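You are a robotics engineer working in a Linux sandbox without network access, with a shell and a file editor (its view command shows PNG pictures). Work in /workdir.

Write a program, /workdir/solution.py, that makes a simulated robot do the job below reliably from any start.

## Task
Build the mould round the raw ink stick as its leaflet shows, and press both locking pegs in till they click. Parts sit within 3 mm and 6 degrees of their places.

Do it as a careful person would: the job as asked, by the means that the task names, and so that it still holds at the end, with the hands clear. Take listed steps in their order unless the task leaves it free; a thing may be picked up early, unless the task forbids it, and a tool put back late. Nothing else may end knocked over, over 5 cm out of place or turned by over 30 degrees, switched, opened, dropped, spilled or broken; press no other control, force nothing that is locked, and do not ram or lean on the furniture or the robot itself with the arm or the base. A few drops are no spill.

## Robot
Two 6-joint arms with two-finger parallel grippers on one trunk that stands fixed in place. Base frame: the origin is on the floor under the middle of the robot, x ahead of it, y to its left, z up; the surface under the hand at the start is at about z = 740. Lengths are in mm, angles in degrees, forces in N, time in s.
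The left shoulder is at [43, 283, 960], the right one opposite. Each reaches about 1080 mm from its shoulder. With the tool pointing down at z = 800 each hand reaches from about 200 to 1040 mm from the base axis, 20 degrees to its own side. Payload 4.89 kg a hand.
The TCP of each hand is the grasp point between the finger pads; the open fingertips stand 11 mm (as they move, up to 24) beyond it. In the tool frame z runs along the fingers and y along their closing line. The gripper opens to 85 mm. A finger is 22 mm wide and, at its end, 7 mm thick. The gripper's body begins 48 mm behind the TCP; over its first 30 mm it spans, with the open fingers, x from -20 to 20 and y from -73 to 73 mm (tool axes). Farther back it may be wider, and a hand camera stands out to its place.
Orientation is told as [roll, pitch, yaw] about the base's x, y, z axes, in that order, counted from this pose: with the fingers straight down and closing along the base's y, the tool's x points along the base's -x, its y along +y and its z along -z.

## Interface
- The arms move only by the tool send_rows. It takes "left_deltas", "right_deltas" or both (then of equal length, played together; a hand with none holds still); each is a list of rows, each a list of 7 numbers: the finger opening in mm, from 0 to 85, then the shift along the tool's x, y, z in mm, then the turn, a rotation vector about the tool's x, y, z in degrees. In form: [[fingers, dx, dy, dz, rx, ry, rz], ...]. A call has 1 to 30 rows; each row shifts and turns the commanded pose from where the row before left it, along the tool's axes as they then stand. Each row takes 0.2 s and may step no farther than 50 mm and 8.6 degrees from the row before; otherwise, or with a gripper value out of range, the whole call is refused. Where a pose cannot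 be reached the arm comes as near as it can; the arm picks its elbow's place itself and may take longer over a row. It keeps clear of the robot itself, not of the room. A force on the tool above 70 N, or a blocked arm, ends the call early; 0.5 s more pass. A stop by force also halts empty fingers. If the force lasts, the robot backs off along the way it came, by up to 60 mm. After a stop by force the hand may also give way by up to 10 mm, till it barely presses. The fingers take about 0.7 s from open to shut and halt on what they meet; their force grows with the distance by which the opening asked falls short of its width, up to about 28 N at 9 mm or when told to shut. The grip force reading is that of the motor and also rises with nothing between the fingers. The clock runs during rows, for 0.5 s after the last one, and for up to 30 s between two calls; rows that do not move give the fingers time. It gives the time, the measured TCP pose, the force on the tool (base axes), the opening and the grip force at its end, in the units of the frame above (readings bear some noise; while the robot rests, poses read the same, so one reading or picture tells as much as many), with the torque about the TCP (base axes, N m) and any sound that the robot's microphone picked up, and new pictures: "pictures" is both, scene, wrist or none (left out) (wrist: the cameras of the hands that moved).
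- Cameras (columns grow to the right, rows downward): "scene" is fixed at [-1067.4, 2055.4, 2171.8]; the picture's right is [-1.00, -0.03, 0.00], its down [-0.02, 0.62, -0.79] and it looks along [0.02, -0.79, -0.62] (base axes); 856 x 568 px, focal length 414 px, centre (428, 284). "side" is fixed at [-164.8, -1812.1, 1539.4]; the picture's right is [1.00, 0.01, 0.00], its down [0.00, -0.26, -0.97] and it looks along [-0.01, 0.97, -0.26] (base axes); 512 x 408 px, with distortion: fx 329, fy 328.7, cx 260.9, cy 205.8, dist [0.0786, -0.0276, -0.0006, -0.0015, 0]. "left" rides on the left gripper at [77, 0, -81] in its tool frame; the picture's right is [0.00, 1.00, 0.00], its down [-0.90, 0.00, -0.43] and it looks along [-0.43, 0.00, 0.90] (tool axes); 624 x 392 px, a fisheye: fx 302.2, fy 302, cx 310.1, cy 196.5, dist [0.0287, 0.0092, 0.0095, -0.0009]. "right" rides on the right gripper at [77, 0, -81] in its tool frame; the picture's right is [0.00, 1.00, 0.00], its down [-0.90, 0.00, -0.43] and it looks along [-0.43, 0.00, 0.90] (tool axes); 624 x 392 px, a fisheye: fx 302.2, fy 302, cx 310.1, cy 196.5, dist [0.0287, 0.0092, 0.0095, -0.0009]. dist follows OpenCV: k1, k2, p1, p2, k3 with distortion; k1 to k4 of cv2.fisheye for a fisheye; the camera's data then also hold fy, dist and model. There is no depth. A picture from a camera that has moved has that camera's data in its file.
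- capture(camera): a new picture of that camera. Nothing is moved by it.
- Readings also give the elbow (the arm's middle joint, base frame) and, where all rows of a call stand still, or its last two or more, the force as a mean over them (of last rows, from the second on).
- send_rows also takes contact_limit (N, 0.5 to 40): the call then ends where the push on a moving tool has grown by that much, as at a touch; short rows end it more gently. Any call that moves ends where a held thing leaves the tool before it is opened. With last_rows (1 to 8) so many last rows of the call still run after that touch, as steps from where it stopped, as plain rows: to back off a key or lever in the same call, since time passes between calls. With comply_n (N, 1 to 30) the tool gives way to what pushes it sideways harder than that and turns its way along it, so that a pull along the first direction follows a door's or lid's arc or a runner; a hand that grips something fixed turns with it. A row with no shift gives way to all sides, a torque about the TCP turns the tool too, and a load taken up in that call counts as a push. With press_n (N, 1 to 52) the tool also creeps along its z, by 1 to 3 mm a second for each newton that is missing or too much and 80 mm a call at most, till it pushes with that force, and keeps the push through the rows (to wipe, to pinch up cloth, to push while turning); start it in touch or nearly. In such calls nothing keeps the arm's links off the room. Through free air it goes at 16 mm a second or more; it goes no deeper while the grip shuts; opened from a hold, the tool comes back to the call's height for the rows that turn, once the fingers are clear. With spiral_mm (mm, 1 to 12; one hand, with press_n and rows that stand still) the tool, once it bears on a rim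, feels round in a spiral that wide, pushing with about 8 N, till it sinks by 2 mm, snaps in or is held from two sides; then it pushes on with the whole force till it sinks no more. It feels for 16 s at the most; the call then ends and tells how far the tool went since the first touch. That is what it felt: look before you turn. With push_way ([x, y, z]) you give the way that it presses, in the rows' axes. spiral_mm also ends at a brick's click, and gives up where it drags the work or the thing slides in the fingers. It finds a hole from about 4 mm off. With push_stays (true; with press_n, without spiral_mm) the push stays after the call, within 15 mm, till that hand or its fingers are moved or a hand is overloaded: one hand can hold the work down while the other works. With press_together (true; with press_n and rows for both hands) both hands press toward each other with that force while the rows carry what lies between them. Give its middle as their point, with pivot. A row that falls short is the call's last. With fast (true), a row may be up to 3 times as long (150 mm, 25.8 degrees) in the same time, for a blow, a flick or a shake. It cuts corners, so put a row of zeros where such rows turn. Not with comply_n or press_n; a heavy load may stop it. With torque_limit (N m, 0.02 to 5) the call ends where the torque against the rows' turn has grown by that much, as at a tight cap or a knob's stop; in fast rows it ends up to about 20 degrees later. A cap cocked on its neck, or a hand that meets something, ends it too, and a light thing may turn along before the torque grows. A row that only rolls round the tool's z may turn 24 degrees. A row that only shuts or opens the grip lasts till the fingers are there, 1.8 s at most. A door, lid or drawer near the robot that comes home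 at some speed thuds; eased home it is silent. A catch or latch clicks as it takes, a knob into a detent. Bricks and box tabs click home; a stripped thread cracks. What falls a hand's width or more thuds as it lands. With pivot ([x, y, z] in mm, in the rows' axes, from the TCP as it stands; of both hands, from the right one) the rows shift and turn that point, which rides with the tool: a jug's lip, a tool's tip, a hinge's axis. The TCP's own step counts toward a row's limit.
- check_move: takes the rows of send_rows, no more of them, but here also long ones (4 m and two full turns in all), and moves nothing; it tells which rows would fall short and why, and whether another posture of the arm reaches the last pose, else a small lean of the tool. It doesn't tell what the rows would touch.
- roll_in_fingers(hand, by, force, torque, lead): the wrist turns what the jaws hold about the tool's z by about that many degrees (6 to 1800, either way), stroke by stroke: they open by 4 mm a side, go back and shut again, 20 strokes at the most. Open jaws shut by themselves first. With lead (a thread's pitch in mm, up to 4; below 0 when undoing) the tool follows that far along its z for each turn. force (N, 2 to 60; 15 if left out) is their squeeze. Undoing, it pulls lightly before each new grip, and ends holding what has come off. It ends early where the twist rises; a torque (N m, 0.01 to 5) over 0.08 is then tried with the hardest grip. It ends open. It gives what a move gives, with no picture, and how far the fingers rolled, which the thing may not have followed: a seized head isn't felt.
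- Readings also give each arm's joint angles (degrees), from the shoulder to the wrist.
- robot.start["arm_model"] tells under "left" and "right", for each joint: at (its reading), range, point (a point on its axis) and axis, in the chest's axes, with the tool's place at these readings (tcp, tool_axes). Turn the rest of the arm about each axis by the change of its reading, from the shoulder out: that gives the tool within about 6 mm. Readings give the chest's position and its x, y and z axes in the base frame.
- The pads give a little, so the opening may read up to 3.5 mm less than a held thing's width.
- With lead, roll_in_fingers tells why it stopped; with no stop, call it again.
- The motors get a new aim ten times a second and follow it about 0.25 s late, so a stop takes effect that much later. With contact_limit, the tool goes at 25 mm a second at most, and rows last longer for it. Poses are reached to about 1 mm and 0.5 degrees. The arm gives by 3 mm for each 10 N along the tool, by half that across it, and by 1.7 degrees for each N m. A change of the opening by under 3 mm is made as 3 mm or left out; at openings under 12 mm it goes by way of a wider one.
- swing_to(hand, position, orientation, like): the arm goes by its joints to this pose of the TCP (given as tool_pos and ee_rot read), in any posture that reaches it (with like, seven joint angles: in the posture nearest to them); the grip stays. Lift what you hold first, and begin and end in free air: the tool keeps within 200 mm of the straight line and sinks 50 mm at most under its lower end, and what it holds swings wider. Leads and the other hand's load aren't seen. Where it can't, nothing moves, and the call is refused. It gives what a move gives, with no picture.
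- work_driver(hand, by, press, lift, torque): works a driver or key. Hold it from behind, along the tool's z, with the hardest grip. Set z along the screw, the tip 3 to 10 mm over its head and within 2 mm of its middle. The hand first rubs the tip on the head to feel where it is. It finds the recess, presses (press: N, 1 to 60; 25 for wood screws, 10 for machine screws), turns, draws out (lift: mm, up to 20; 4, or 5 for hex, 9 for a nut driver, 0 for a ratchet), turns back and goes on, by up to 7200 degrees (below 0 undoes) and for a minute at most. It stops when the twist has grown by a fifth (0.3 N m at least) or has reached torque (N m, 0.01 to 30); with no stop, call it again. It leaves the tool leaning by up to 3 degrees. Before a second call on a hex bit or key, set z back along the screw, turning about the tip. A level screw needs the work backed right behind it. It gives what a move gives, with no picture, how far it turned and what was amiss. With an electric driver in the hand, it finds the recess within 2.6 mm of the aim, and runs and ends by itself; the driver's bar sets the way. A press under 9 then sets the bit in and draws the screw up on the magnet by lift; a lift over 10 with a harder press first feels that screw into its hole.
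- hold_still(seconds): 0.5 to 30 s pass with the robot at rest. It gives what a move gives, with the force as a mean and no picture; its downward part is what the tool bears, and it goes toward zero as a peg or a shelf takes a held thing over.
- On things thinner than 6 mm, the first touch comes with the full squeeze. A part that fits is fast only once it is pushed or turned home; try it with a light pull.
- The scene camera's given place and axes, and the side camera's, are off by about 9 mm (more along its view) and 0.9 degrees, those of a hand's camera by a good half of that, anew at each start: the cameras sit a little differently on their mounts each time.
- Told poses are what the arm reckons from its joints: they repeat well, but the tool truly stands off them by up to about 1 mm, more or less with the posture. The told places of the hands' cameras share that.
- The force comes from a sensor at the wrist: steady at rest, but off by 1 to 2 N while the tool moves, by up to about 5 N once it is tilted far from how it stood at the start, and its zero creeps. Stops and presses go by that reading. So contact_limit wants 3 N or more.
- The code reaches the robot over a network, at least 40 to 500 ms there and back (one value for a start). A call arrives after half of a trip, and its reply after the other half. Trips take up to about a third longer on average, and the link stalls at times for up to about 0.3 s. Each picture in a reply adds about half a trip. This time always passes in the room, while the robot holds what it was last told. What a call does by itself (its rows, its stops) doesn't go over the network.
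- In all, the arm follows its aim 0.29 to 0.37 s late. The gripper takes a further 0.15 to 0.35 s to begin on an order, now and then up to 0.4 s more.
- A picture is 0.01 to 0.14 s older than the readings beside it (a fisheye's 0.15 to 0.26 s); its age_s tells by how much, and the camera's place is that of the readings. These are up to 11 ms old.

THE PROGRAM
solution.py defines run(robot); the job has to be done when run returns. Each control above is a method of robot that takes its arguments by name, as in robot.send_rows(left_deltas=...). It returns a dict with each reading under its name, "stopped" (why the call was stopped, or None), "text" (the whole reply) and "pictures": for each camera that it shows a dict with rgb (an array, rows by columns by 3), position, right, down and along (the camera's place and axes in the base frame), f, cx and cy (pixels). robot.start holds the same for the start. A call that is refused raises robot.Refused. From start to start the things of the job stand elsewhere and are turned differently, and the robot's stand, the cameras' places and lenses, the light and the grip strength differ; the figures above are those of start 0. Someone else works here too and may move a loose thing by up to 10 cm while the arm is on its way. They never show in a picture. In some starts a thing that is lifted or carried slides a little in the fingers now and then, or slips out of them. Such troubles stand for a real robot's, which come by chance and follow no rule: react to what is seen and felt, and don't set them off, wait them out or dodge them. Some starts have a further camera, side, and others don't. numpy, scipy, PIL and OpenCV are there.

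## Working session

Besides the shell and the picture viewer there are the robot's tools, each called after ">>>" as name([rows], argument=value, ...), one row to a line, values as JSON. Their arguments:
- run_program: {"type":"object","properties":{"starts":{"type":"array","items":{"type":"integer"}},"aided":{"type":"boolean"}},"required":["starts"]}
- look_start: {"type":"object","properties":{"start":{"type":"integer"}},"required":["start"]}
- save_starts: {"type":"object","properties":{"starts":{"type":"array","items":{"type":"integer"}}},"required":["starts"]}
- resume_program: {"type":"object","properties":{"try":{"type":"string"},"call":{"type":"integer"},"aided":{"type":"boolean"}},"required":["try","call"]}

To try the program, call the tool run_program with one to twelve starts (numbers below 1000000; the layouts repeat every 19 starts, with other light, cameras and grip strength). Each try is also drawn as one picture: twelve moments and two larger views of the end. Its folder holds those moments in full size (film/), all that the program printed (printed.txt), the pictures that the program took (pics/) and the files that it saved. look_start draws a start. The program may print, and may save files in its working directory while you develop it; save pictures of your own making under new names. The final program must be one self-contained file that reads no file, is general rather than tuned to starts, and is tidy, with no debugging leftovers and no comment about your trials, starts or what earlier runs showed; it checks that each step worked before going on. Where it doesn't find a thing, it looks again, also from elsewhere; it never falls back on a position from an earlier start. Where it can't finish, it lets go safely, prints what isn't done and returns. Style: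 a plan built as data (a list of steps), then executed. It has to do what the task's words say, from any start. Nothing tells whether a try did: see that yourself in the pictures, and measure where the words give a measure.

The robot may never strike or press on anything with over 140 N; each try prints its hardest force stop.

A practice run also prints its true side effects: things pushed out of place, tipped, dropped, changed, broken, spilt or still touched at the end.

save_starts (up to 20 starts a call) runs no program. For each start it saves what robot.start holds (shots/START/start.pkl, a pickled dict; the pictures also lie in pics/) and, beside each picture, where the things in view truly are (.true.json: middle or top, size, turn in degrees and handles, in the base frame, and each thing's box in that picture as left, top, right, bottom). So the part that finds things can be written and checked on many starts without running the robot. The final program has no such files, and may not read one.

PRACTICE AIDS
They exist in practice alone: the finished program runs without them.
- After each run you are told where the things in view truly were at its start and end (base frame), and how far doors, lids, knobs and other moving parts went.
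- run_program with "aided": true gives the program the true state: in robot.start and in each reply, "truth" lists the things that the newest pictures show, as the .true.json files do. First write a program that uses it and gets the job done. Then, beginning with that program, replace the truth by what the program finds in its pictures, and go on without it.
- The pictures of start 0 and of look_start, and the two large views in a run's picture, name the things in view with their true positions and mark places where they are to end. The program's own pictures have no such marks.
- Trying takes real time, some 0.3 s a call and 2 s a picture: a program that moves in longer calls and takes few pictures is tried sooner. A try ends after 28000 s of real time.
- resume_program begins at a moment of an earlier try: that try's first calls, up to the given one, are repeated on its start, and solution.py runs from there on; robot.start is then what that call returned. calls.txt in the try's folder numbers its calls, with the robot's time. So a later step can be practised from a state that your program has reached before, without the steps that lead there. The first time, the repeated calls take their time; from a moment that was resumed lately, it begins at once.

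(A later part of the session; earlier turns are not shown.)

>>> run_program(starts=[70032,70051,70070,81001,81003,81005,81007,81009,81011,81013])

```text
start 70032: the program ran to its end; ended at 661 s after 212 calls; force stops 0; side effects: none; picture: runs/034_start70032/film.png
truly, at the start (base frame, mm): carved die middle [932.0, 219.0, 746.0], turned -167.0 degrees; end block middle [662.0, 83.0, 754.0], turned 43.0 degrees; side cheek middle [870.0, -121.0, 754.0], turned 94.0 degrees; end block middle [593.0, 102.0, 754.0], turned 146.0 degrees; side cheek middle [820.0, -343.0, 754.0], turned 176.0 degrees; raw ink stick middle [674.0, 167.0, 746.0], turned 92.0 degrees; red pressing block middle [799.0, 141.0, 749.0], turned -121.0 degrees; mould yoke middle [645.0, -32.0, 746.0], turned -134.0 degrees; blue locking peg middle [856.0, -27.0, 749.0], turned -11.0 degrees; blue locking peg middle [812.0, -203.0, 749.0], turned -152.0 degrees; brass brush cap middle [720.0, 435.0, 761.0], turned -90.0 degrees; cork stopper middle [797.0, 437.0, 751.0], turned -90.0 degrees; pocket brush middle [639.0, 485.0, 752.0], turned 0.0 degrees; peg holder middle [667.0, -248.0, 756.0], turned -90.0 degrees; brush rest middle [640.0, 500.0, 746.0], turned -90.0 degrees; white mixing dish middle [720.0, 512.0, 749.0], turned -90.0 degrees
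truly, at the end (base frame, mm): carved die middle [797.0, -50.0, 766.0], turned -90.0 degrees; end block middle [797.0, -102.0, 774.0], turned 90.0 degrees; side cheek middle [629.0, -150.0, 805.0], turned 179.0 degrees; end block middle [797.0, 4.0, 774.0], turned 90.0 degrees; side cheek middle [818.0, -50.0, 774.0], turned 90.0 degrees; raw ink stick middle [674.0, 167.0, 746.0], turned 92.0 degrees; red pressing block middle [799.0, 141.0, 749.0], turned -121.0 degrees; mould yoke middle [645.0, -32.0, 746.0], turned -134.0 degrees; blue locking peg middle [856.0, -27.0, 749.0], turned -11.0 degrees; blue locking peg middle [812.0, -203.0, 749.0], turned -152.0 degrees; pocket brush middle [639.0, 485.0, 752.0], turned 0.0 degrees; brush rest middle [640.0, 500.0, 746.0], turned -90.0 degrees; blue-bound cane middle [625.0, -755.0, 755.0], turned -179.0 degrees; brass brush cap middle [720.0, 435.0, 761.0], turned -90.0 degrees; white mixing dish middle [720.0, 512.0, 749.0], turned -90.0 degrees; white-bound cane middle [671.0, -755.0, 755.0], turned -179.0 degrees
lay the carved die on its pins: the carved die slipped from the fingers
set the first end block: the end block does not lie as it did
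set the second side cheek: the side cheek slipped from the fingers
set the second side cheek: the left arm fell short
set the second side cheek: the left arm fell short
set the second side cheek: the left arm fell short
set the second side cheek: the left arm fell short
set the second side cheek: the left arm fell short
set the second side cheek: the left arm fell short
set the second side cheek: the left arm fell short
set the second side cheek: the left arm fell short
set the second side cheek: the left arm fell short
set the second side cheek: the left arm fell short
set the second side cheek: the left arm fell short
set the second side cheek: the left arm fell short
set the second side cheek: the left arm fell short
set the second side cheek: the left arm fell short
set the second side cheek: the left arm fell short
set the second side cheek: the left arm fell short
set the second side cheek: the left arm fell short
set the second side cheek: the left arm fell short
set the second side cheek: the left arm fell short
set the second side cheek: the left arm fell short
set the second side cheek: the left arm fell short
set the second side cheek: the left arm fell short
set the second side cheek: the left arm fell short
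Not done: set the second side cheek; put in the ink stick; put in the pressing block; lay the yoke on the posts; stick the first peg in; press the first peg home; stick the second peg in; press the second peg home; check the finished mould

start 70051: the program ran to its end; ended at 825 s after 317 calls; force stops 0; side effects: none; picture: runs/034_start70051/film.png
truly, at the start (base frame, mm): carved die middle [932.0, 219.0, 746.0], turned -167.0 degrees; end block middle [662.0, 83.0, 754.0], turned 43.0 degrees; side cheek middle [870.0, -121.0, 754.0], turned 94.0 degrees; end block middle [593.0, 102.0, 754.0], turned 146.0 degrees; side cheek middle [820.0, -343.0, 754.0], turned 176.0 degrees; raw ink stick middle [674.0, 167.0, 746.0], turned 92.0 degrees; red pressing block middle [799.0, 141.0, 749.0], turned -121.0 degrees; mould yoke middle [645.0, -32.0, 746.0], turned -134.0 degrees; blue locking peg middle [856.0, -27.0, 749.0], turned -11.0 degrees; blue locking peg middle [812.0, -203.0, 749.0], turned -152.0 degrees; peg holder middle [667.0, -248.0, 756.0], turned -90.0 degrees; brass brush cap middle [720.0, 435.0, 761.0], turned -90.0 degrees; pocket brush middle [639.0, 485.0, 752.0], turned 0.0 degrees; cork stopper middle [797.0, 437.0, 751.0], turned -90.0 degrees; brush rest middle [640.0, 500.0, 746.0], turned -90.0 degrees; white mixing dish middle [720.0, 512.0, 749.0], turned -90.0 degrees
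truly, at the end (base frame, mm): carved die middle [797.0, -49.0, 766.0], turned -90.0 degrees; end block middle [797.0, -102.0, 774.0], turned 0.0 degrees; side cheek middle [776.0, -49.0, 774.0], turned 90.0 degrees; end block middle [797.0, 3.0, 774.0], turned 90.0 degrees; side cheek middle [818.0, -50.0, 774.0], turned -90.0 degrees; raw ink stick middle [798.0, -50.0, 778.0], turned 91.0 degrees; red pressing block middle [797.0, -50.0, 793.0], turned -90.0 degrees; mould yoke middle [797.0, -49.0, 809.0], turned -90.0 degrees; blue locking peg middle [797.0, -133.0, 811.0], turned 166.0 degrees; pocket brush middle [639.0, 485.0, 752.0], turned 0.0 degrees; brush rest middle [640.0, 500.0, 746.0], turned -90.0 degrees; blue-bound cane middle [625.0, -755.0, 755.0], turned -179.0 degrees; brass brush cap middle [720.0, 435.0, 761.0], turned -90.0 degrees; white mixing dish middle [720.0, 512.0, 749.0], turned -90.0 degrees; white-bound cane middle [671.0, -755.0, 755.0], turned -179.0 degrees

start 70070: the program ran to its end; ended at 1180 s after 386 calls; force stops 0; side effects: none; picture: runs/034_start70070/film.png
truly, at the start (base frame, mm): carved die middle [932.0, 219.0, 746.0], turned -167.0 degrees; end block middle [662.0, 82.0, 754.0], turned 43.0 degrees; side cheek middle [870.0, -121.0, 754.0], turned 94.0 degrees; end block middle [593.0, 102.0, 754.0], turned 146.0 degrees; side cheek middle [820.0, -344.0, 754.0], turned 176.0 degrees; raw ink stick middle [674.0, 166.0, 746.0], turned 92.0 degrees; red pressing block middle [799.0, 141.0, 749.0], turned -121.0 degrees; mould yoke middle [645.0, -32.0, 746.0], turned -134.0 degrees; blue locking peg middle [856.0, -27.0, 749.0], turned -11.0 degrees; blue locking peg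 middle [812.0, -204.0, 749.0], turned -152.0 degrees; peg holder middle [667.0, -248.0, 756.0], turned -90.0 degrees; brass brush cap middle [720.0, 435.0, 761.0], turned -90.0 degrees; pocket brush middle [639.0, 485.0, 752.0], turned 0.0 degrees
truly, at the end (base frame, mm): end block middle [797.0, -103.0, 774.0], turned 0.0 degrees; side cheek middle [776.0, -50.0, 774.0], turned -90.0 degrees; end block middle [797.0, 3.0, 774.0], turned 90.0 degrees; side cheek middle [818.0, -50.0, 774.0], turned -90.0 degrees; red pressing block middle [798.0, -50.0, 793.0], turned -90.0 degrees; mould yoke middle [797.0, -50.0, 809.0], turned -90.0 degrees; blue locking peg middle [797.0, 33.0, 811.0], turned -169.0 degrees; blue locking peg middle [797.0, -133.0, 811.0], turned 172.0 degrees; pocket brush middle [639.0, 485.0, 752.0], turned 0.0 degrees; brush rest middle [640.0, 500.0, 746.0], turned -90.0 degrees; blue-bound cane middle [625.0, -755.0, 755.0], turned -179.0 degrees; brass brush cap middle [720.0, 435.0, 761.0], turned -90.0 degrees; white mixing dish middle [720.0, 512.0, 749.0], turned -90.0 degrees; white-bound cane middle [671.0, -755.0, 755.0], turned -179.0 degrees
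lay the carved die on its pins: the carved die slipped from the fingers
set the first side cheek: the side cheek slipped from the fingers
set the first side cheek: the side cheek does not lie as it did
set the second side cheek: the fingers cannot get round the side cheek
set the second side cheek: the fingers cannot get round the side cheek

start 81001: the program ran to its end; ended at 697 s after 262 calls; force stops 0; side effects: none; picture: runs/034_start81001/film.png
truly, at the start (base frame, mm): carved die middle [799.0, 251.0, 746.0], turned 121.0 degrees; end block middle [719.0, 329.0, 754.0], turned -174.0 degrees; side cheek middle [791.0, -134.0, 754.0], turned 110.0 degrees; end block middle [647.0, 263.0, 754.0], turned -117.0 degrees; side cheek middle [772.0, -235.0, 754.0], turned -177.0 degrees; raw ink stick middle [676.0, 399.0, 746.0], turned 122.0 degrees; red pressing block middle [724.0, 226.0, 749.0], turned -65.0 degrees; mould yoke middle [587.0, 129.0, 746.0], turned 44.0 degrees; blue locking peg middle [561.0, -6.0, 749.0], turned -139.0 degrees; blue locking peg middle [827.0, 41.0, 749.0], turned -169.0 degrees; peg holder middle [617.0, -148.0, 756.0], turned -90.0 degrees; brass brush cap middle [670.0, 535.0, 761.0], turned -90.0 degrees; cork stopper middle [747.0, 537.0, 751.0], turned -90.0 degrees; pocket brush middle [589.0, 585.0, 752.0], turned 0.0 degrees; brush rest middle [590.0, 600.0, 746.0], turned -90.0 degrees; white mixing dish middle [670.0, 612.0, 749.0], turned -90.0 degrees
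truly, at the end (base frame, mm): end block middle [747.0, -3.0, 774.0], turned 180.0 degrees; side cheek middle [768.0, 50.0, 774.0], turned -90.0 degrees; end block middle [747.0, 103.0, 774.0], turned 0.0 degrees; side cheek middle [726.0, 50.0, 774.0], turned 90.0 degrees; raw ink stick middle [748.0, 50.0, 778.0], turned 90.0 degrees; red pressing block middle [747.0, 50.0, 793.0], turned 90.0 degrees; mould yoke middle [747.0, 50.0, 809.0], turned 90.0 degrees; blue locking peg middle [747.0, -33.0, 811.0], turned -169.0 degrees; blue locking peg middle [747.0, 133.0, 811.0], turned -163.0 degrees; pocket brush middle [589.0, 585.0, 752.0], turned 0.0 degrees; blue-bound cane middle [575.0, -655.0, 755.0], turned -179.0 degrees; brush rest middle [590.0, 600.0, 746.0], turned -90.0 degrees; white-bound cane middle [621.0, -655.0, 755.0], turned -179.0 degrees; cane rest middle [642.0, -655.0, 746.0], turned -90.0 degrees; white mixing dish middle [670.0, 612.0, 749.0], turned -90.0 degrees; red-bound cane middle [667.0, -655.0, 755.0], turned -179.0 degrees

start 81003: the program ran to its end; ended at 843 s after 292 calls; force stops 0; side effects: none; picture: runs/034_start81003/film.png
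truly, at the start (base frame, mm): carved die middle [665.0, 303.0, 746.0], turned 136.0 degrees; end block middle [769.0, 338.0, 754.0], turned 35.0 degrees; side cheek middle [725.0, -139.0, 754.0], turned -91.0 degrees; end block middle [853.0, 312.0, 754.0], turned -55.0 degrees; side cheek middle [722.0, 9.0, 754.0], turned -85.0 degrees; raw ink stick middle [737.0, 235.0, 746.0], turned 7.0 degrees; red pressing block middle [844.0, 226.0, 749.0], turned 131.0 degrees; mould yoke middle [647.0, 31.0, 746.0], turned -97.0 degrees; blue locking peg middle [782.0, -159.0, 749.0], turned -94.0 degrees; blue locking peg middle [804.0, -222.0, 749.0], turned 89.0 degrees; peg holder middle [667.0, -148.0, 756.0], turned -90.0 degrees; brass brush cap middle [720.0, 535.0, 761.0], turned -90.0 degrees; pocket brush middle [639.0, 585.0, 752.0], turned 0.0 degrees; brush rest middle [640.0, 600.0, 746.0], turned -90.0 degrees; cork stopper middle [797.0, 537.0, 751.0], turned -90.0 degrees; white mixing dish middle [720.0, 612.0, 749.0], turned -90.0 degrees
truly, at the end (base frame, mm): carved die middle [797.0, 50.0, 766.0], turned -90.0 degrees; end block middle [797.0, -3.0, 774.0], turned -180.0 degrees; side cheek middle [776.0, 50.0, 774.0], turned -90.0 degrees; end block middle [797.0, 103.0, 774.0], turned -90.0 degrees; side cheek middle [818.0, 50.0, 774.0], turned -90.0 degrees; red pressing block middle [797.0, 49.0, 793.0], turned -90.0 degrees; mould yoke middle [797.0, 50.0, 809.0], turned -90.0 degrees; blue locking peg middle [797.0, 133.0, 811.0], turned -168.0 degrees; blue locking peg middle [797.0, -33.0, 811.0], turned -178.0 degrees; blue-bound cane middle [625.0, -655.0, 755.0], turned -179.0 degrees; white-bound cane middle [671.0, -655.0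, 755.0], turned -179.0 degrees; cane rest middle [692.0, -655.0, 746.0], turned -90.0 degrees; red-bound cane middle [717.0, -655.0, 755.0], turned -179.0 degrees
set the second end block: the end block does not lie as it did

start 81005: the program ran to its end; ended at 715 s after 272 calls; force stops 0; side effects: none; picture: runs/034_start81005/film.png
truly, at the start (base frame, mm): carved die middle [591.0, 134.0, 746.0], turned 0.0 degrees; end block middle [491.0, 121.0, 754.0], turned -171.0 degrees; side cheek middle [738.0, -224.0, 754.0], turned -114.0 degrees; end block middle [604.0, -130.0, 754.0], turned 9.0 degrees; side cheek middle [668.0, -348.0, 754.0], turned 14.0 degrees; raw ink stick middle [699.0, 269.0, 746.0], turned 144.0 degrees; red pressing block middle [709.0, 149.0, 749.0], turned -113.0 degrees; mould yoke middle [544.0, -2.0, 746.0], turned 35.0 degrees; blue locking peg middle [501.0, -139.0, 749.0], turned -115.0 degrees; blue locking peg middle [661.0, -172.0, 749.0], turned 162.0 degrees; peg holder middle [567.0, -248.0, 756.0], turned -90.0 degrees; brass brush cap middle [620.0, 435.0, 761.0], turned -90.0 degrees; cork stopper middle [697.0, 437.0, 751.0], turned -90.0 degrees; pocket brush middle [539.0, 485.0, 752.0], turned 0.0 degrees; brush rest middle [540.0, 500.0, 746.0], turned -90.0 degrees; white mixing dish middle [620.0, 512.0, 749.0], turned -90.0 degrees
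truly, at the end (base frame, mm): carved die middle [697.0, -50.0, 766.0], turned -90.0 degrees; end block middle [697.0, -103.0, 774.0], turned -180.0 degrees; side cheek middle [718.0, -50.0, 774.0], turned -90.0 degrees; end block middle [697.0, 3.0, 774.0], turned 0.0 degrees; side cheek middle [676.0, -50.0, 774.0], turned -90.0 degrees; raw ink stick middle [697.0, -50.0, 778.0], turned -91.0 degrees; red pressing block middle [697.0, -50.0, 793.0], turned -90.0 degrees; mould yoke middle [697.0, -50.0, 809.0], turned 90.0 degrees; blue locking peg middle [697.0, -133.0, 811.0], turned -169.0 degrees; blue locking peg middle [697.0, 33.0, 811.0], turned 166.0 degrees; pocket brush middle [539.0, 485.0, 752.0], turned 0.0 degrees; brush rest middle [540.0, 500.0, 746.0], turned -90.0 degrees; brass brush cap middle [620.0, 435.0, 761.0], turned -90.0 degrees; white mixing dish middle [620.0, 512.0, 749.0], turned -90.0 degrees; blue-bound cane middle [525.0, -755.0, 755.0], turned -179.0 degrees; white-bound cane middle [571.0, -755.0, 755.0], turned -179.0 degrees

start 81007: the program ran to its end; ended at 795 s after 265 calls; force stops 0; side effects: none; picture: runs/034_start81007/film.png
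truly, at the start (base frame, mm): carved die middle [669.0, 306.0, 746.0], turned -65.0 degrees; end block middle [613.0, 188.0, 754.0], turned 26.0 degrees; side cheek middle [549.0, -241.0, 754.0], turned -81.0 degrees; end block middle [701.0, 200.0, 754.0], turned -3.0 degrees; side cheek middle [759.0, -230.0, 754.0], turned -18.0 degrees; raw ink stick middle [576.0, 24.0, 746.0], turned -133.0 degrees; red pressing block middle [766.0, 314.0, 749.0], turned 38.0 degrees; mould yoke middle [658.0, 50.0, 746.0], turned -93.0 degrees; blue locking peg middle [790.0, -303.0, 749.0], turned -94.0 degrees; blue locking peg middle [610.0, -340.0, 749.0], turned -171.0 degrees; peg holder middle [617.0, -248.0, 756.0], turned -90.0 degrees; brass brush cap middle [670.0, 435.0, 761.0], turned -90.0 degrees; pocket brush middle [589.0, 485.0, 752.0], turned 0.0 degrees; cork stopper middle [747.0, 437.0, 751.0], turned -90.0 degrees; brush rest middle [590.0, 500.0, 746.0], turned -90.0 degrees
truly, at the end (base frame, mm): carved die middle [747.0, -50.0, 766.0], turned -90.0 degrees; end block middle [747.0, 3.0, 774.0], turned -180.0 degrees; side cheek middle [768.0, -50.0, 774.0], turned -90.0 degrees; end block middle [747.0, -103.0, 774.0], turned 0.0 degrees; side cheek middle [726.0, -50.0, 774.0], turned 90.0 degrees; raw ink stick middle [748.0, -50.0, 778.0], turned -90.0 degrees; red pressing block middle [748.0, -51.0, 793.0], turned 90.0 degrees; mould yoke middle [747.0, -50.0, 809.0], turned -90.0 degrees; blue locking peg middle [747.0, -133.0, 811.0], turned 169.0 degrees; blue locking peg middle [747.0, 33.0, 811.0], turned -178.0 degrees; pocket brush middle [589.0, 485.0, 752.0], turned 0.0 degrees; brush rest middle [590.0, 500.0, 746.0], turned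 -90.0 degrees; brass brush cap middle [670.0, 435.0, 761.0], turned -90.0 degrees; white mixing dish middle [670.0, 512.0, 749.0], turned -90.0 degrees; blue-bound cane middle [575.0, -755.0, 755.0], turned -179.0 degrees; white-bound cane middle [621.0, -755.0, 755.0], turned -179.0 degrees
set the second end block: the end block does not lie as it did

start 81009: the program ran to its end; ended at 819 s after 299 calls; force stops 0; side effects: none; picture: runs/034_start81009/film.png
truly, at the start (base frame, mm): carved die middle [616.0, -134.0, 746.0], turned -119.0 degrees; end block middle [717.0, 128.0, 754.0], turned 1.0 degrees; side cheek middle [488.0, -250.0, 754.0], turned -87.0 degrees; end block middle [644.0, 104.0, 754.0], turned 27.0 degrees; side cheek middle [676.0, -276.0, 754.0], turned 60.0 degrees; raw ink stick middle [578.0, 245.0, 746.0], turned 43.0 degrees; red pressing block middle [726.0, 176.0, 749.0], turned 179.0 degrees; mould yoke middle [506.0, -39.0, 746.0], turned -67.0 degrees; blue locking peg middle [582.0, -335.0, 749.0], turned 177.0 degrees; blue locking peg middle [763.0, -13.0, 749.0], turned 133.0 degrees; peg holder middle [567.0, -248.0, 756.0], turned -90.0 degrees
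truly, at the end (base frame, mm): carved die middle [697.0, -50.0, 766.0], turned 90.0 degrees; end block middle [697.0, -103.0, 774.0], turned 0.0 degrees; side cheek middle [718.0, -50.0, 774.0], turned -90.0 degrees; end block middle [697.0, 3.0, 774.0], turned 180.0 degrees; side cheek middle [676.0, -50.0, 774.0], turned -90.0 degrees; red pressing block middle [697.0, -49.0, 793.0], turned 90.0 degrees; mould yoke middle [697.0, -50.0, 809.0], turned -90.0 degrees; blue locking peg middle [697.0, -133.0, 811.0], turned 165.0 degrees; blue locking peg middle [697.0, 33.0, 811.0], turned -172.0 degrees; pocket brush middle [539.0, 485.0, 752.0], turned 0.0 degrees; brush rest middle [540.0, 500.0, 746.0], turned -90.0 degrees; brass brush cap middle [620.0, 435.0, 761.0], turned -90.0 degrees; white mixing dish middle [620.0, 512.0, 749.0], turned -90.0 degrees; blue-bound cane middle [525.0, -755.0, 755.0], turned -179.0 degrees; white-bound cane middle [571.0, -755.0, 755.0], turned -179.0 degrees; teal water pot middle [697.0, 515.0, 761.0], turned -90.0 degrees
set the second side cheek: the side cheek slipped from the fingers

start 81011: the program ran to its end; ended at 750 s after 280 calls; force stops 0; side effects: none; picture: runs/034_start81011/film.png
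truly, at the start (base frame, mm): carved die middle [566.0, 314.0, 746.0], turned 49.0 degrees; end block middle [681.0, 257.0, 754.0], turned 15.0 degrees; side cheek middle [572.0, -2.0, 754.0], turned -87.0 degrees; end block middle [755.0, 219.0, 754.0], turned 140.0 degrees; side cheek middle [766.0, -38.0, 754.0], turned -92.0 degrees; raw ink stick middle [738.0, 329.0, 746.0], turned -110.0 degrees; red pressing block middle [506.0, 56.0, 749.0], turned 133.0 degrees; mould yoke middle [552.0, 150.0, 746.0], turned 13.0 degrees; blue locking peg middle [633.0, -223.0, 750.0], turned 166.0 degrees; blue locking peg middle [619.0, 37.0, 749.0], turned 108.0 degrees; peg holder middle [567.0, -148.0, 756.0], turned -90.0 degrees; brass brush cap middle [620.0, 535.0, 761.0], turned -90.0 degrees; cork stopper middle [697.0, 537.0, 751.0], turned -90.0 degrees; pocket brush middle [539.0, 585.0, 752.0], turned 0.0 degrees; brush rest middle [540.0, 600.0, 746.0], turned -90.0 degrees; white mixing dish middle [620.0, 612.0, 749.0], turned -90.0 degrees
truly, at the end (base frame, mm): carved die middle [697.0, 50.0, 766.0], turned -90.0 degrees; end block middle [697.0, 103.0, 774.0], turned 0.0 degrees; side cheek middle [718.0, 50.0, 774.0], turned -90.0 degrees; end block middle [697.0, -3.0, 774.0], turned -90.0 degrees; side cheek middle [676.0, 50.0, 774.0], turned -90.0 degrees; red pressing block middle [697.0, 50.0, 793.0], turned 90.0 degrees; mould yoke middle [697.0, 50.0, 809.0], turned -90.0 degrees; blue locking peg middle [697.0, 133.0, 811.0], turned -149.0 degrees; blue locking peg middle [697.0, -33.0, 811.0], turned 163.0 degrees; pocket brush middle [539.0, 585.0, 752.0], turned 0.0 degrees; blue-bound cane middle [525.0, -655.0, 755.0], turned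 -179.0 degrees; brush rest middle [540.0, 600.0, 746.0], turned -90.0 degrees; white-bound cane middle [571.0, -655.0, 755.0], turned -179.0 degrees; cane rest middle [592.0, -655.0, 746.0], turned -90.0 degrees; white mixing dish middle [620.0, 612.0, 749.0], turned -90.0 degrees; red-bound cane middle [617.0, -655.0, 755.0], turned -179.0 degrees
put in the ink stick: the ink stick slipped from the fingers

start 81013: the program ran to its end; ended at 711 s after 274 calls; force stops 0; side effects: none; picture: runs/034_start81013/film.png
truly, at the start (base frame, mm): carved die middle [541.0, 204.0, 746.0], turned 120.0 degrees; end block middle [773.0, -150.0, 754.0], turned 24.0 degrees; side cheek middle [691.0, -267.0, 754.0], turned -174.0 degrees; end block middle [496.0, 112.0, 754.0], turned -171.0 degrees; side cheek middle [665.0, -386.0, 754.0], turned 31.0 degrees; raw ink stick middle [504.0, -180.0, 746.0], turned 111.0 degrees; red pressing block middle [729.0, 136.0, 749.0], turned -113.0 degrees; mould yoke middle [602.0, -86.0, 746.0], turned 70.0 degrees; blue locking peg middle [493.0, -31.0, 749.0], turned -169.0 degrees; blue locking peg middle [480.0, -321.0, 749.0], turned -123.0 degrees; peg holder middle [567.0, -298.0, 756.0], turned -90.0 degrees; brass brush cap middle [620.0, 385.0, 761.0], turned -90.0 degrees; cork stopper middle [697.0, 387.0, 751.0], turned -90.0 degrees; pocket brush middle [539.0, 435.0, 752.0], turned 0.0 degrees; brush rest middle [540.0, 450.0, 746.0], turned -90.0 degrees; white mixing dish middle [620.0, 462.0, 749.0], turned -90.0 degrees
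truly, at the end (base frame, mm): carved die middle [697.0, -100.0, 766.0], turned 90.0 degrees; end block middle [697.0, -153.0, 774.0], turned 90.0 degrees; side cheek middle [718.0, -99.0, 774.0], turned -90.0 degrees; end block middle [697.0, -47.0, 774.0], turned -180.0 degrees; side cheek middle [677.0, -100.0, 774.0], turned 90.0 degrees; raw ink stick middle [696.0, -99.0, 778.0], turned 90.0 degrees; red pressing block middle [697.0, -100.0, 793.0], turned -90.0 degrees; mould yoke middle [697.0, -100.0, 809.0], turned 90.0 degrees; blue locking peg middle [697.0, -183.0, 811.0], turned -169.0 degrees; blue locking peg middle [697.0, -17.0, 811.0], turned 146.0 degrees; pocket brush middle [539.0, 435.0, 752.0], turned 0.0 degrees; brush rest middle [540.0, 450.0, 746.0], turned -90.0 degrees; white mixing dish middle [620.0, 462.0, 749.0], turned -90.0 degrees; brass brush cap middle [620.0, 385.0, 761.0], turned -90.0 degrees; peg holder middle [567.0, -298.0, 756.0], turned -90.0 degrees; paint block middle [662.0, 630.0, 753.0], turned -90.0 degrees
set the first side cheek: the side cheek does not lie as it did
```

```bash
cd /workdir && ls runs | tail -15 && cat runs/034_start70032/printed.txt && cat src/3_arm.py
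```

```text
032_start70016
032_start70017
032_start70018
032_start70019
033_start70013
034_start70032
034_start70051
034_start70070
034_start81001
034_start81003
034_start81005
034_start81007
034_start81009
034_start81011
034_start81013
lay the carved die on its pins: the carved die slipped from the fingers
set the first end block: the end block does not lie as it did
set the second side cheek: the side cheek slipped from the fingers
set the second side cheek: the left arm fell short
set the second side cheek: the left arm fell short
set the second side cheek: the left arm fell short
set the second side cheek: the left arm fell short
set the second side cheek: the left arm fell short
set the second side cheek: the left arm fell short
set the second side cheek: the left arm fell short
set the second side cheek: the left arm fell short
set the second side cheek: the left arm fell short
set the second side cheek: the left arm fell short
set the second side cheek: the left arm fell short
set the second side cheek: the left arm fell short
set the second side cheek: the left arm fell short
set the second side cheek: the left arm fell short
set the second side cheek: the left arm fell short
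set the second side cheek: the left arm fell short
set the second side cheek: the left arm fell short
set the second side cheek: the left arm fell short
set the second side cheek: the left arm fell short
set the second side cheek: the left arm fell short
set the second side cheek: the left arm fell short
set the second side cheek: the left arm fell short
set the second side cheek: the left arm fell short
Not done: set the second side cheek; put in the ink stick; put in the pressing block; lay the yoke on the posts; stick the first peg in; press the first peg home; stick the second peg in; press the second peg home; check the finished mould


# ---------------------------------------------------------------- the arms

TO_TOOL = np.array([-1.0, 1.0, -1.0])
READING_NOISE = np.diag([0.4] * 3 + [0.14] * 3) ** 2    # how far the hand rests from the commanded pose


def between(start, goal, step, turn):
    """Evenly spaced waypoints after start, up to goal."""
    count = np.ceil(max(norm(goal[:3] - start[:3]) / step, norm(goal[3:] - start[3:]) / turn, 1))
    return list(np.linspace(start, goal, int(count) + 1)[1:])


class Chain:
    """The joints of an arm, to tell which poses it reaches and how easily."""

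    def __init__(self, model, chest, home):
        moving = norm(model["axis"], axis=1) > 0.5
        self.points = np.array(model["point"])[moving] + chest
        self.axes = np.array(model["axis"])[moving]
        self.room = (np.array(model["range"]) - np.array(model["at"])[:, None])[moving]
        self.home = home

    def forward(self, turns):
        """The hand's pose, and the joints' points and axes, after these turns from the home posture."""
        pose, points, axes = np.eye(4), [], []
        for point, axis, turn in zip(self.points, self.axes, turns):
            points.append(apply(pose, point))
            axes.append(pose[:3, :3] @ axis)
            joint = np.eye(4)
            joint[:3, :3] = cv2.Rodrigues(axis * turn)[0]
            joint[:3, 3] = point - joint[:3, :3] @ point
            pose = pose @ joint
        return pose @ posed(self.home), np.array(points), np.array(axes)

    def reach(self, pose):
        """Degrees left to the nearest joint limit at a pose (below 0 if out of reach), and the wrist's joints."""
        turns, waypoint = np.zeros(len(self.axes)), self.waypoint(pose)
        for goal in between(self.home, waypoint, 150, 35) + [waypoint] * 5:
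            goal = posed(goal)
            pose, points, axes = self.forward(turns)
            miss = np.r_[goal[:3, 3] - pose[:3, 3], 200 * np.radians(turn_of(goal @ inv(pose)))]
            slopes = np.hstack([np.cross(axes, pose[:3, 3] - points), 200 * axes])
            turns += np.linalg.solve(slopes @ slopes.T + 100 * np.eye(len(turns)), slopes @ miss)
        turns = np.degrees(turns)
        wrist_bend = np.degrees(np.arccos(min(1, abs(axes[-1] @ axes[-3]))))
        play = min((turns - self.room[:, 0]).min(), (self.room[:, 1] - turns).min(), wrist_bend - 15)
        return play if norm(miss) < 1 else -1, np.vstack([points[-3:-1], points[-1] + 100 * pose[:3, 2]])

    def waypoint(self, pose):
        """The waypoint of a pose, its yaw wound the way that the wrist can turn."""
        numbers = spelled(pose)
        bearing = np.degrees(np.arctan2(*(pose[:3, 3] - self.points[0])[1::-1]))
        numbers[5] = (numbers[5] - bearing + 180) % 360 + bearing - 180
        return numbers


class Arm:
    """An arm with its camera. Rows add up on the commanded pose; aim is the estimate of that pose."""

    def __init__(self, robot, side):
        self.robot, self.side, self.reply, self.heard = robot, side, robot.start, ""
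        self.sign = 1 if side == "left" else -1
        self.aim, self.doubt, self.asked = self.reading(), READING_NOISE.copy(), OPEN
        self.chain = Chain(robot.start["arm_model"][side], robot.start["chest position"], self.reading())
        camera = robot.start["pictures"][side]
        axes = Rotation.from_matrix(np.column_stack([camera["right"], camera["down"], camera["along"]]))
        self.mount = inv(self.pose) @ frame(camera["position"], axes.as_euler("xyz", degrees=True))
        self.base = None    # the base's pose as this arm reckons it
        self.held = None    # the thing in the fingers, with its pose in the hand's frame
        self.span = 0.0    # the opening with which it was taken

    def reading(self):
        return np.r_[self.reply[f"{self.side}_tool_pos"], self.reply[f"{self.side}_ee_rot"]].astype(float)

    @property
    def pose(self):
        return posed(self.reading())

    @property
    def opening(self):
        return self.reply[f"{self.side}_opening"]

    @property
    def load(self):
        """The held thing in the base frame."""
        return Thing(self.held.kind, self.pose @ self.held.pose)

    @property
    def has_lost_hold(self):
        return self.held is not None and self.opening < self.span - 4

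    def waypoint(self, pose):
        """The waypoint of a pose, with the yaw nearest to the present one."""
        numbers = spelled(pose)
        numbers[5] += 360 * round((self.aim[5] - numbers[5]) / 360)
        return numbers

    def send(self, waypoints, **options):
        """Sends one row for each waypoint; returns why the arm stopped early, or None."""
        self.heard = ""
        for first in range(0, len(waypoints), 30):
            path = [self.aim] + waypoints[first:first + 30]
            steps = [inv(posed(a)) @ posed(b) for a, b in zip(path, path[1:])]
            rows = [[self.asked, *(step[:3, 3] * TO_TOOL), *(turn_of(step) * TO_TOOL)] for step in steps]
            self.reply = self.robot.send_rows(**{f"{self.side}_deltas": np.round(rows, 4).tolist()},
                                              pictures="none", **options)
            self.heard += self.reply["text"]
            self.aim = path[-1]
            if self.reply["stopped"]:
                self.aim = self.chain.waypoint(self.pose)
                self.doubt = READING_NOISE + np.diag([0, 0, 25, 0, 0, 0])
            if self.has_lost_hold:
                raise Setback(f"the {self.held.kind.name} slipped from the fingers")
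            if self.reply["stopped"]:
                return self.reply["stopped"]
            lever = np.eye(6)
            lever[:3, 3:] = np.cross(np.radians(path[-1][:3] - path[0][:3]), np.eye(3))
            self.doubt = lever @ self.doubt @ lever.T + READING_NOISE * np.diag([0.1] * 3 + [0.005] * 3)
        return None

    def follow(self, waypoints, step):
        """Moves through waypoints in free air, comes to rest, and corrects the aim by the reading."""
        path = [self.aim]
        for waypoint in waypoints:
            path += between(path[-1], waypoint, step, 8)
        stop = self.send(path[1:] + path[-1:] * 4)
        if stop:
            raise Setback(f"the {self.side} arm stopped: {stop}")
        aim = posed(self.aim)
        miss = np.r_[self.pose[:3, 3] - aim[:3, 3], turn_of(self.pose @ inv(aim))]
        if miss @ inv(self.doubt + READING_NOISE) @ miss > 150:
            self.aim, self.doubt = self.chain.waypoint(self.pose), 25 * READING_NOISE
            raise Setback(f"the {self.side} arm fell short")
        gain = self.doubt @ inv(self.doubt + READING_NOISE)
        self.doubt = self.doubt - gain @ self.doubt
        shift, turn = np.split(gain @ miss, 2)
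        self.aim = self.waypoint(frame(aim[:3, 3] + shift, turn) @ frame(rpy=self.aim[3:]))

    def move(self, *poses, step=35.0):
        self.follow([self.waypoint(pose) for pose in poses for _ in range(2)][:-1], step)

    def lift(self, height):
        self.move(raised(posed(self.aim), height), step=8)

    def approach(self, pose):
        """Comes down onto a pose, and again if the joints' dead band has left the hand aside."""
        order = pose
        for _ in range(3):
            self.move(raised(order, 12), order, step=8)
            miss = spelled(inv(pose) @ self.pose)
            if norm(miss[:2]) < 0.5 and abs(miss[5]) < 0.25:
                break
            order = order @ inv(posed(0.7 * miss))

    def feel(self, shifts, limit, step=1.0):
        """Moves slowly through places given from the present one; tells whether it met something."""
        path = [self.aim]
        for shift in shifts:
            path += between(path[-1], self.aim + np.r_[shift, 0, 0, 0], step, 8)
        return self.send(path[1:], contact_limit=limit) is not None

    def grip(self, opening):
        self.asked = float(opening)
        self.send([self.aim] * 4)

    def look(self):
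        picture = self.robot.capture(camera=self.side)["pictures"][self.side]
        return View(picture, self.pose, self.opening, self.mount)
```

```bash
cd /workdir && cat runs/034_start70032/calls.txt | sed -n 130,215p | cut -c1-220
```

```text
130 381.4 s send_rows
131 381.5 s capture
132 386.7 s send_rows
133 386.9 s capture
134 389.2 s send_rows
135 392.2 s send_rows
136 394.2 s send_rows
137 396.6 s send_rows
138 396.8 s capture
139 403.3 s send_rows
140 403.5 s capture
141 406.6 s send_rows
142 409.2 s send_rows
143 411.9 s send_rows
144 412.0 s capture
145 419.5 s send_rows
146 421.3 s send_rows
147 423.8 s send_rows
148 427.0 s send_rows
149 427.2 s capture
150 431.8 s send_rows
151 431.9 s capture
152 437.0 s send_rows
153 437.2 s capture
154 439.5 s send_rows
155 442.5 s send_rows
156 444.5 s send_rows
157 446.9 s send_rows
158 447.1 s capture
159 449.4 s send_rows
160 451.4 s send_rows
161 453.2 s send_rows
162 458.3 s send_rows
163 458.4 s capture
164 464.6 s send_rows
165 464.7 s capture
166 470.1 s send_rows
167 470.2 s capture
168 474.9 s send_rows
169 475.1 s capture
170 480.4 s send_rows
171 480.6 s capture
172 494.7 s send_rows
173 501.6 s send_rows
174 503.2 s send_rows
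175 503.4 s capture
176 505.7 s send_rows
177 508.7 s send_rows
178 510.7 s send_rows
179 513.1 s send_rows
180 513.3 s capture
181 522.8 s send_rows
182 524.2 s send_rows
183 524.3 s capture
184 526.8 s send_rows
185 532.5 s send_rows
186 534.5 s send_rows
187 538.1 s send_rows
188 553.3 s send_rows
189 554.3 s send_rows
190 560.0 s send_rows
191 564.8 s send_rows
192 569.8 s send_rows
193 574.6 s send_rows
194 579.4 s send_rows
195 584.2 s send_rows
196 588.6 s send_rows
197 593.0 s send_rows
198 597.5 s send_rows
199 601.9 s send_rows
200 606.3 s send_rows
201 610.7 s send_rows
202 615.1 s send_rows
203 619.5 s send_rows
204 623.7 s send_rows
205 627.9 s send_rows
206 632.2 s send_rows
207 636.5 s send_rows
208 640.8 s send_rows
209 644.9 s send_rows
210 648.9 s send_rows
211 652.9 s send_rows
212 661.4 s send_rows
```

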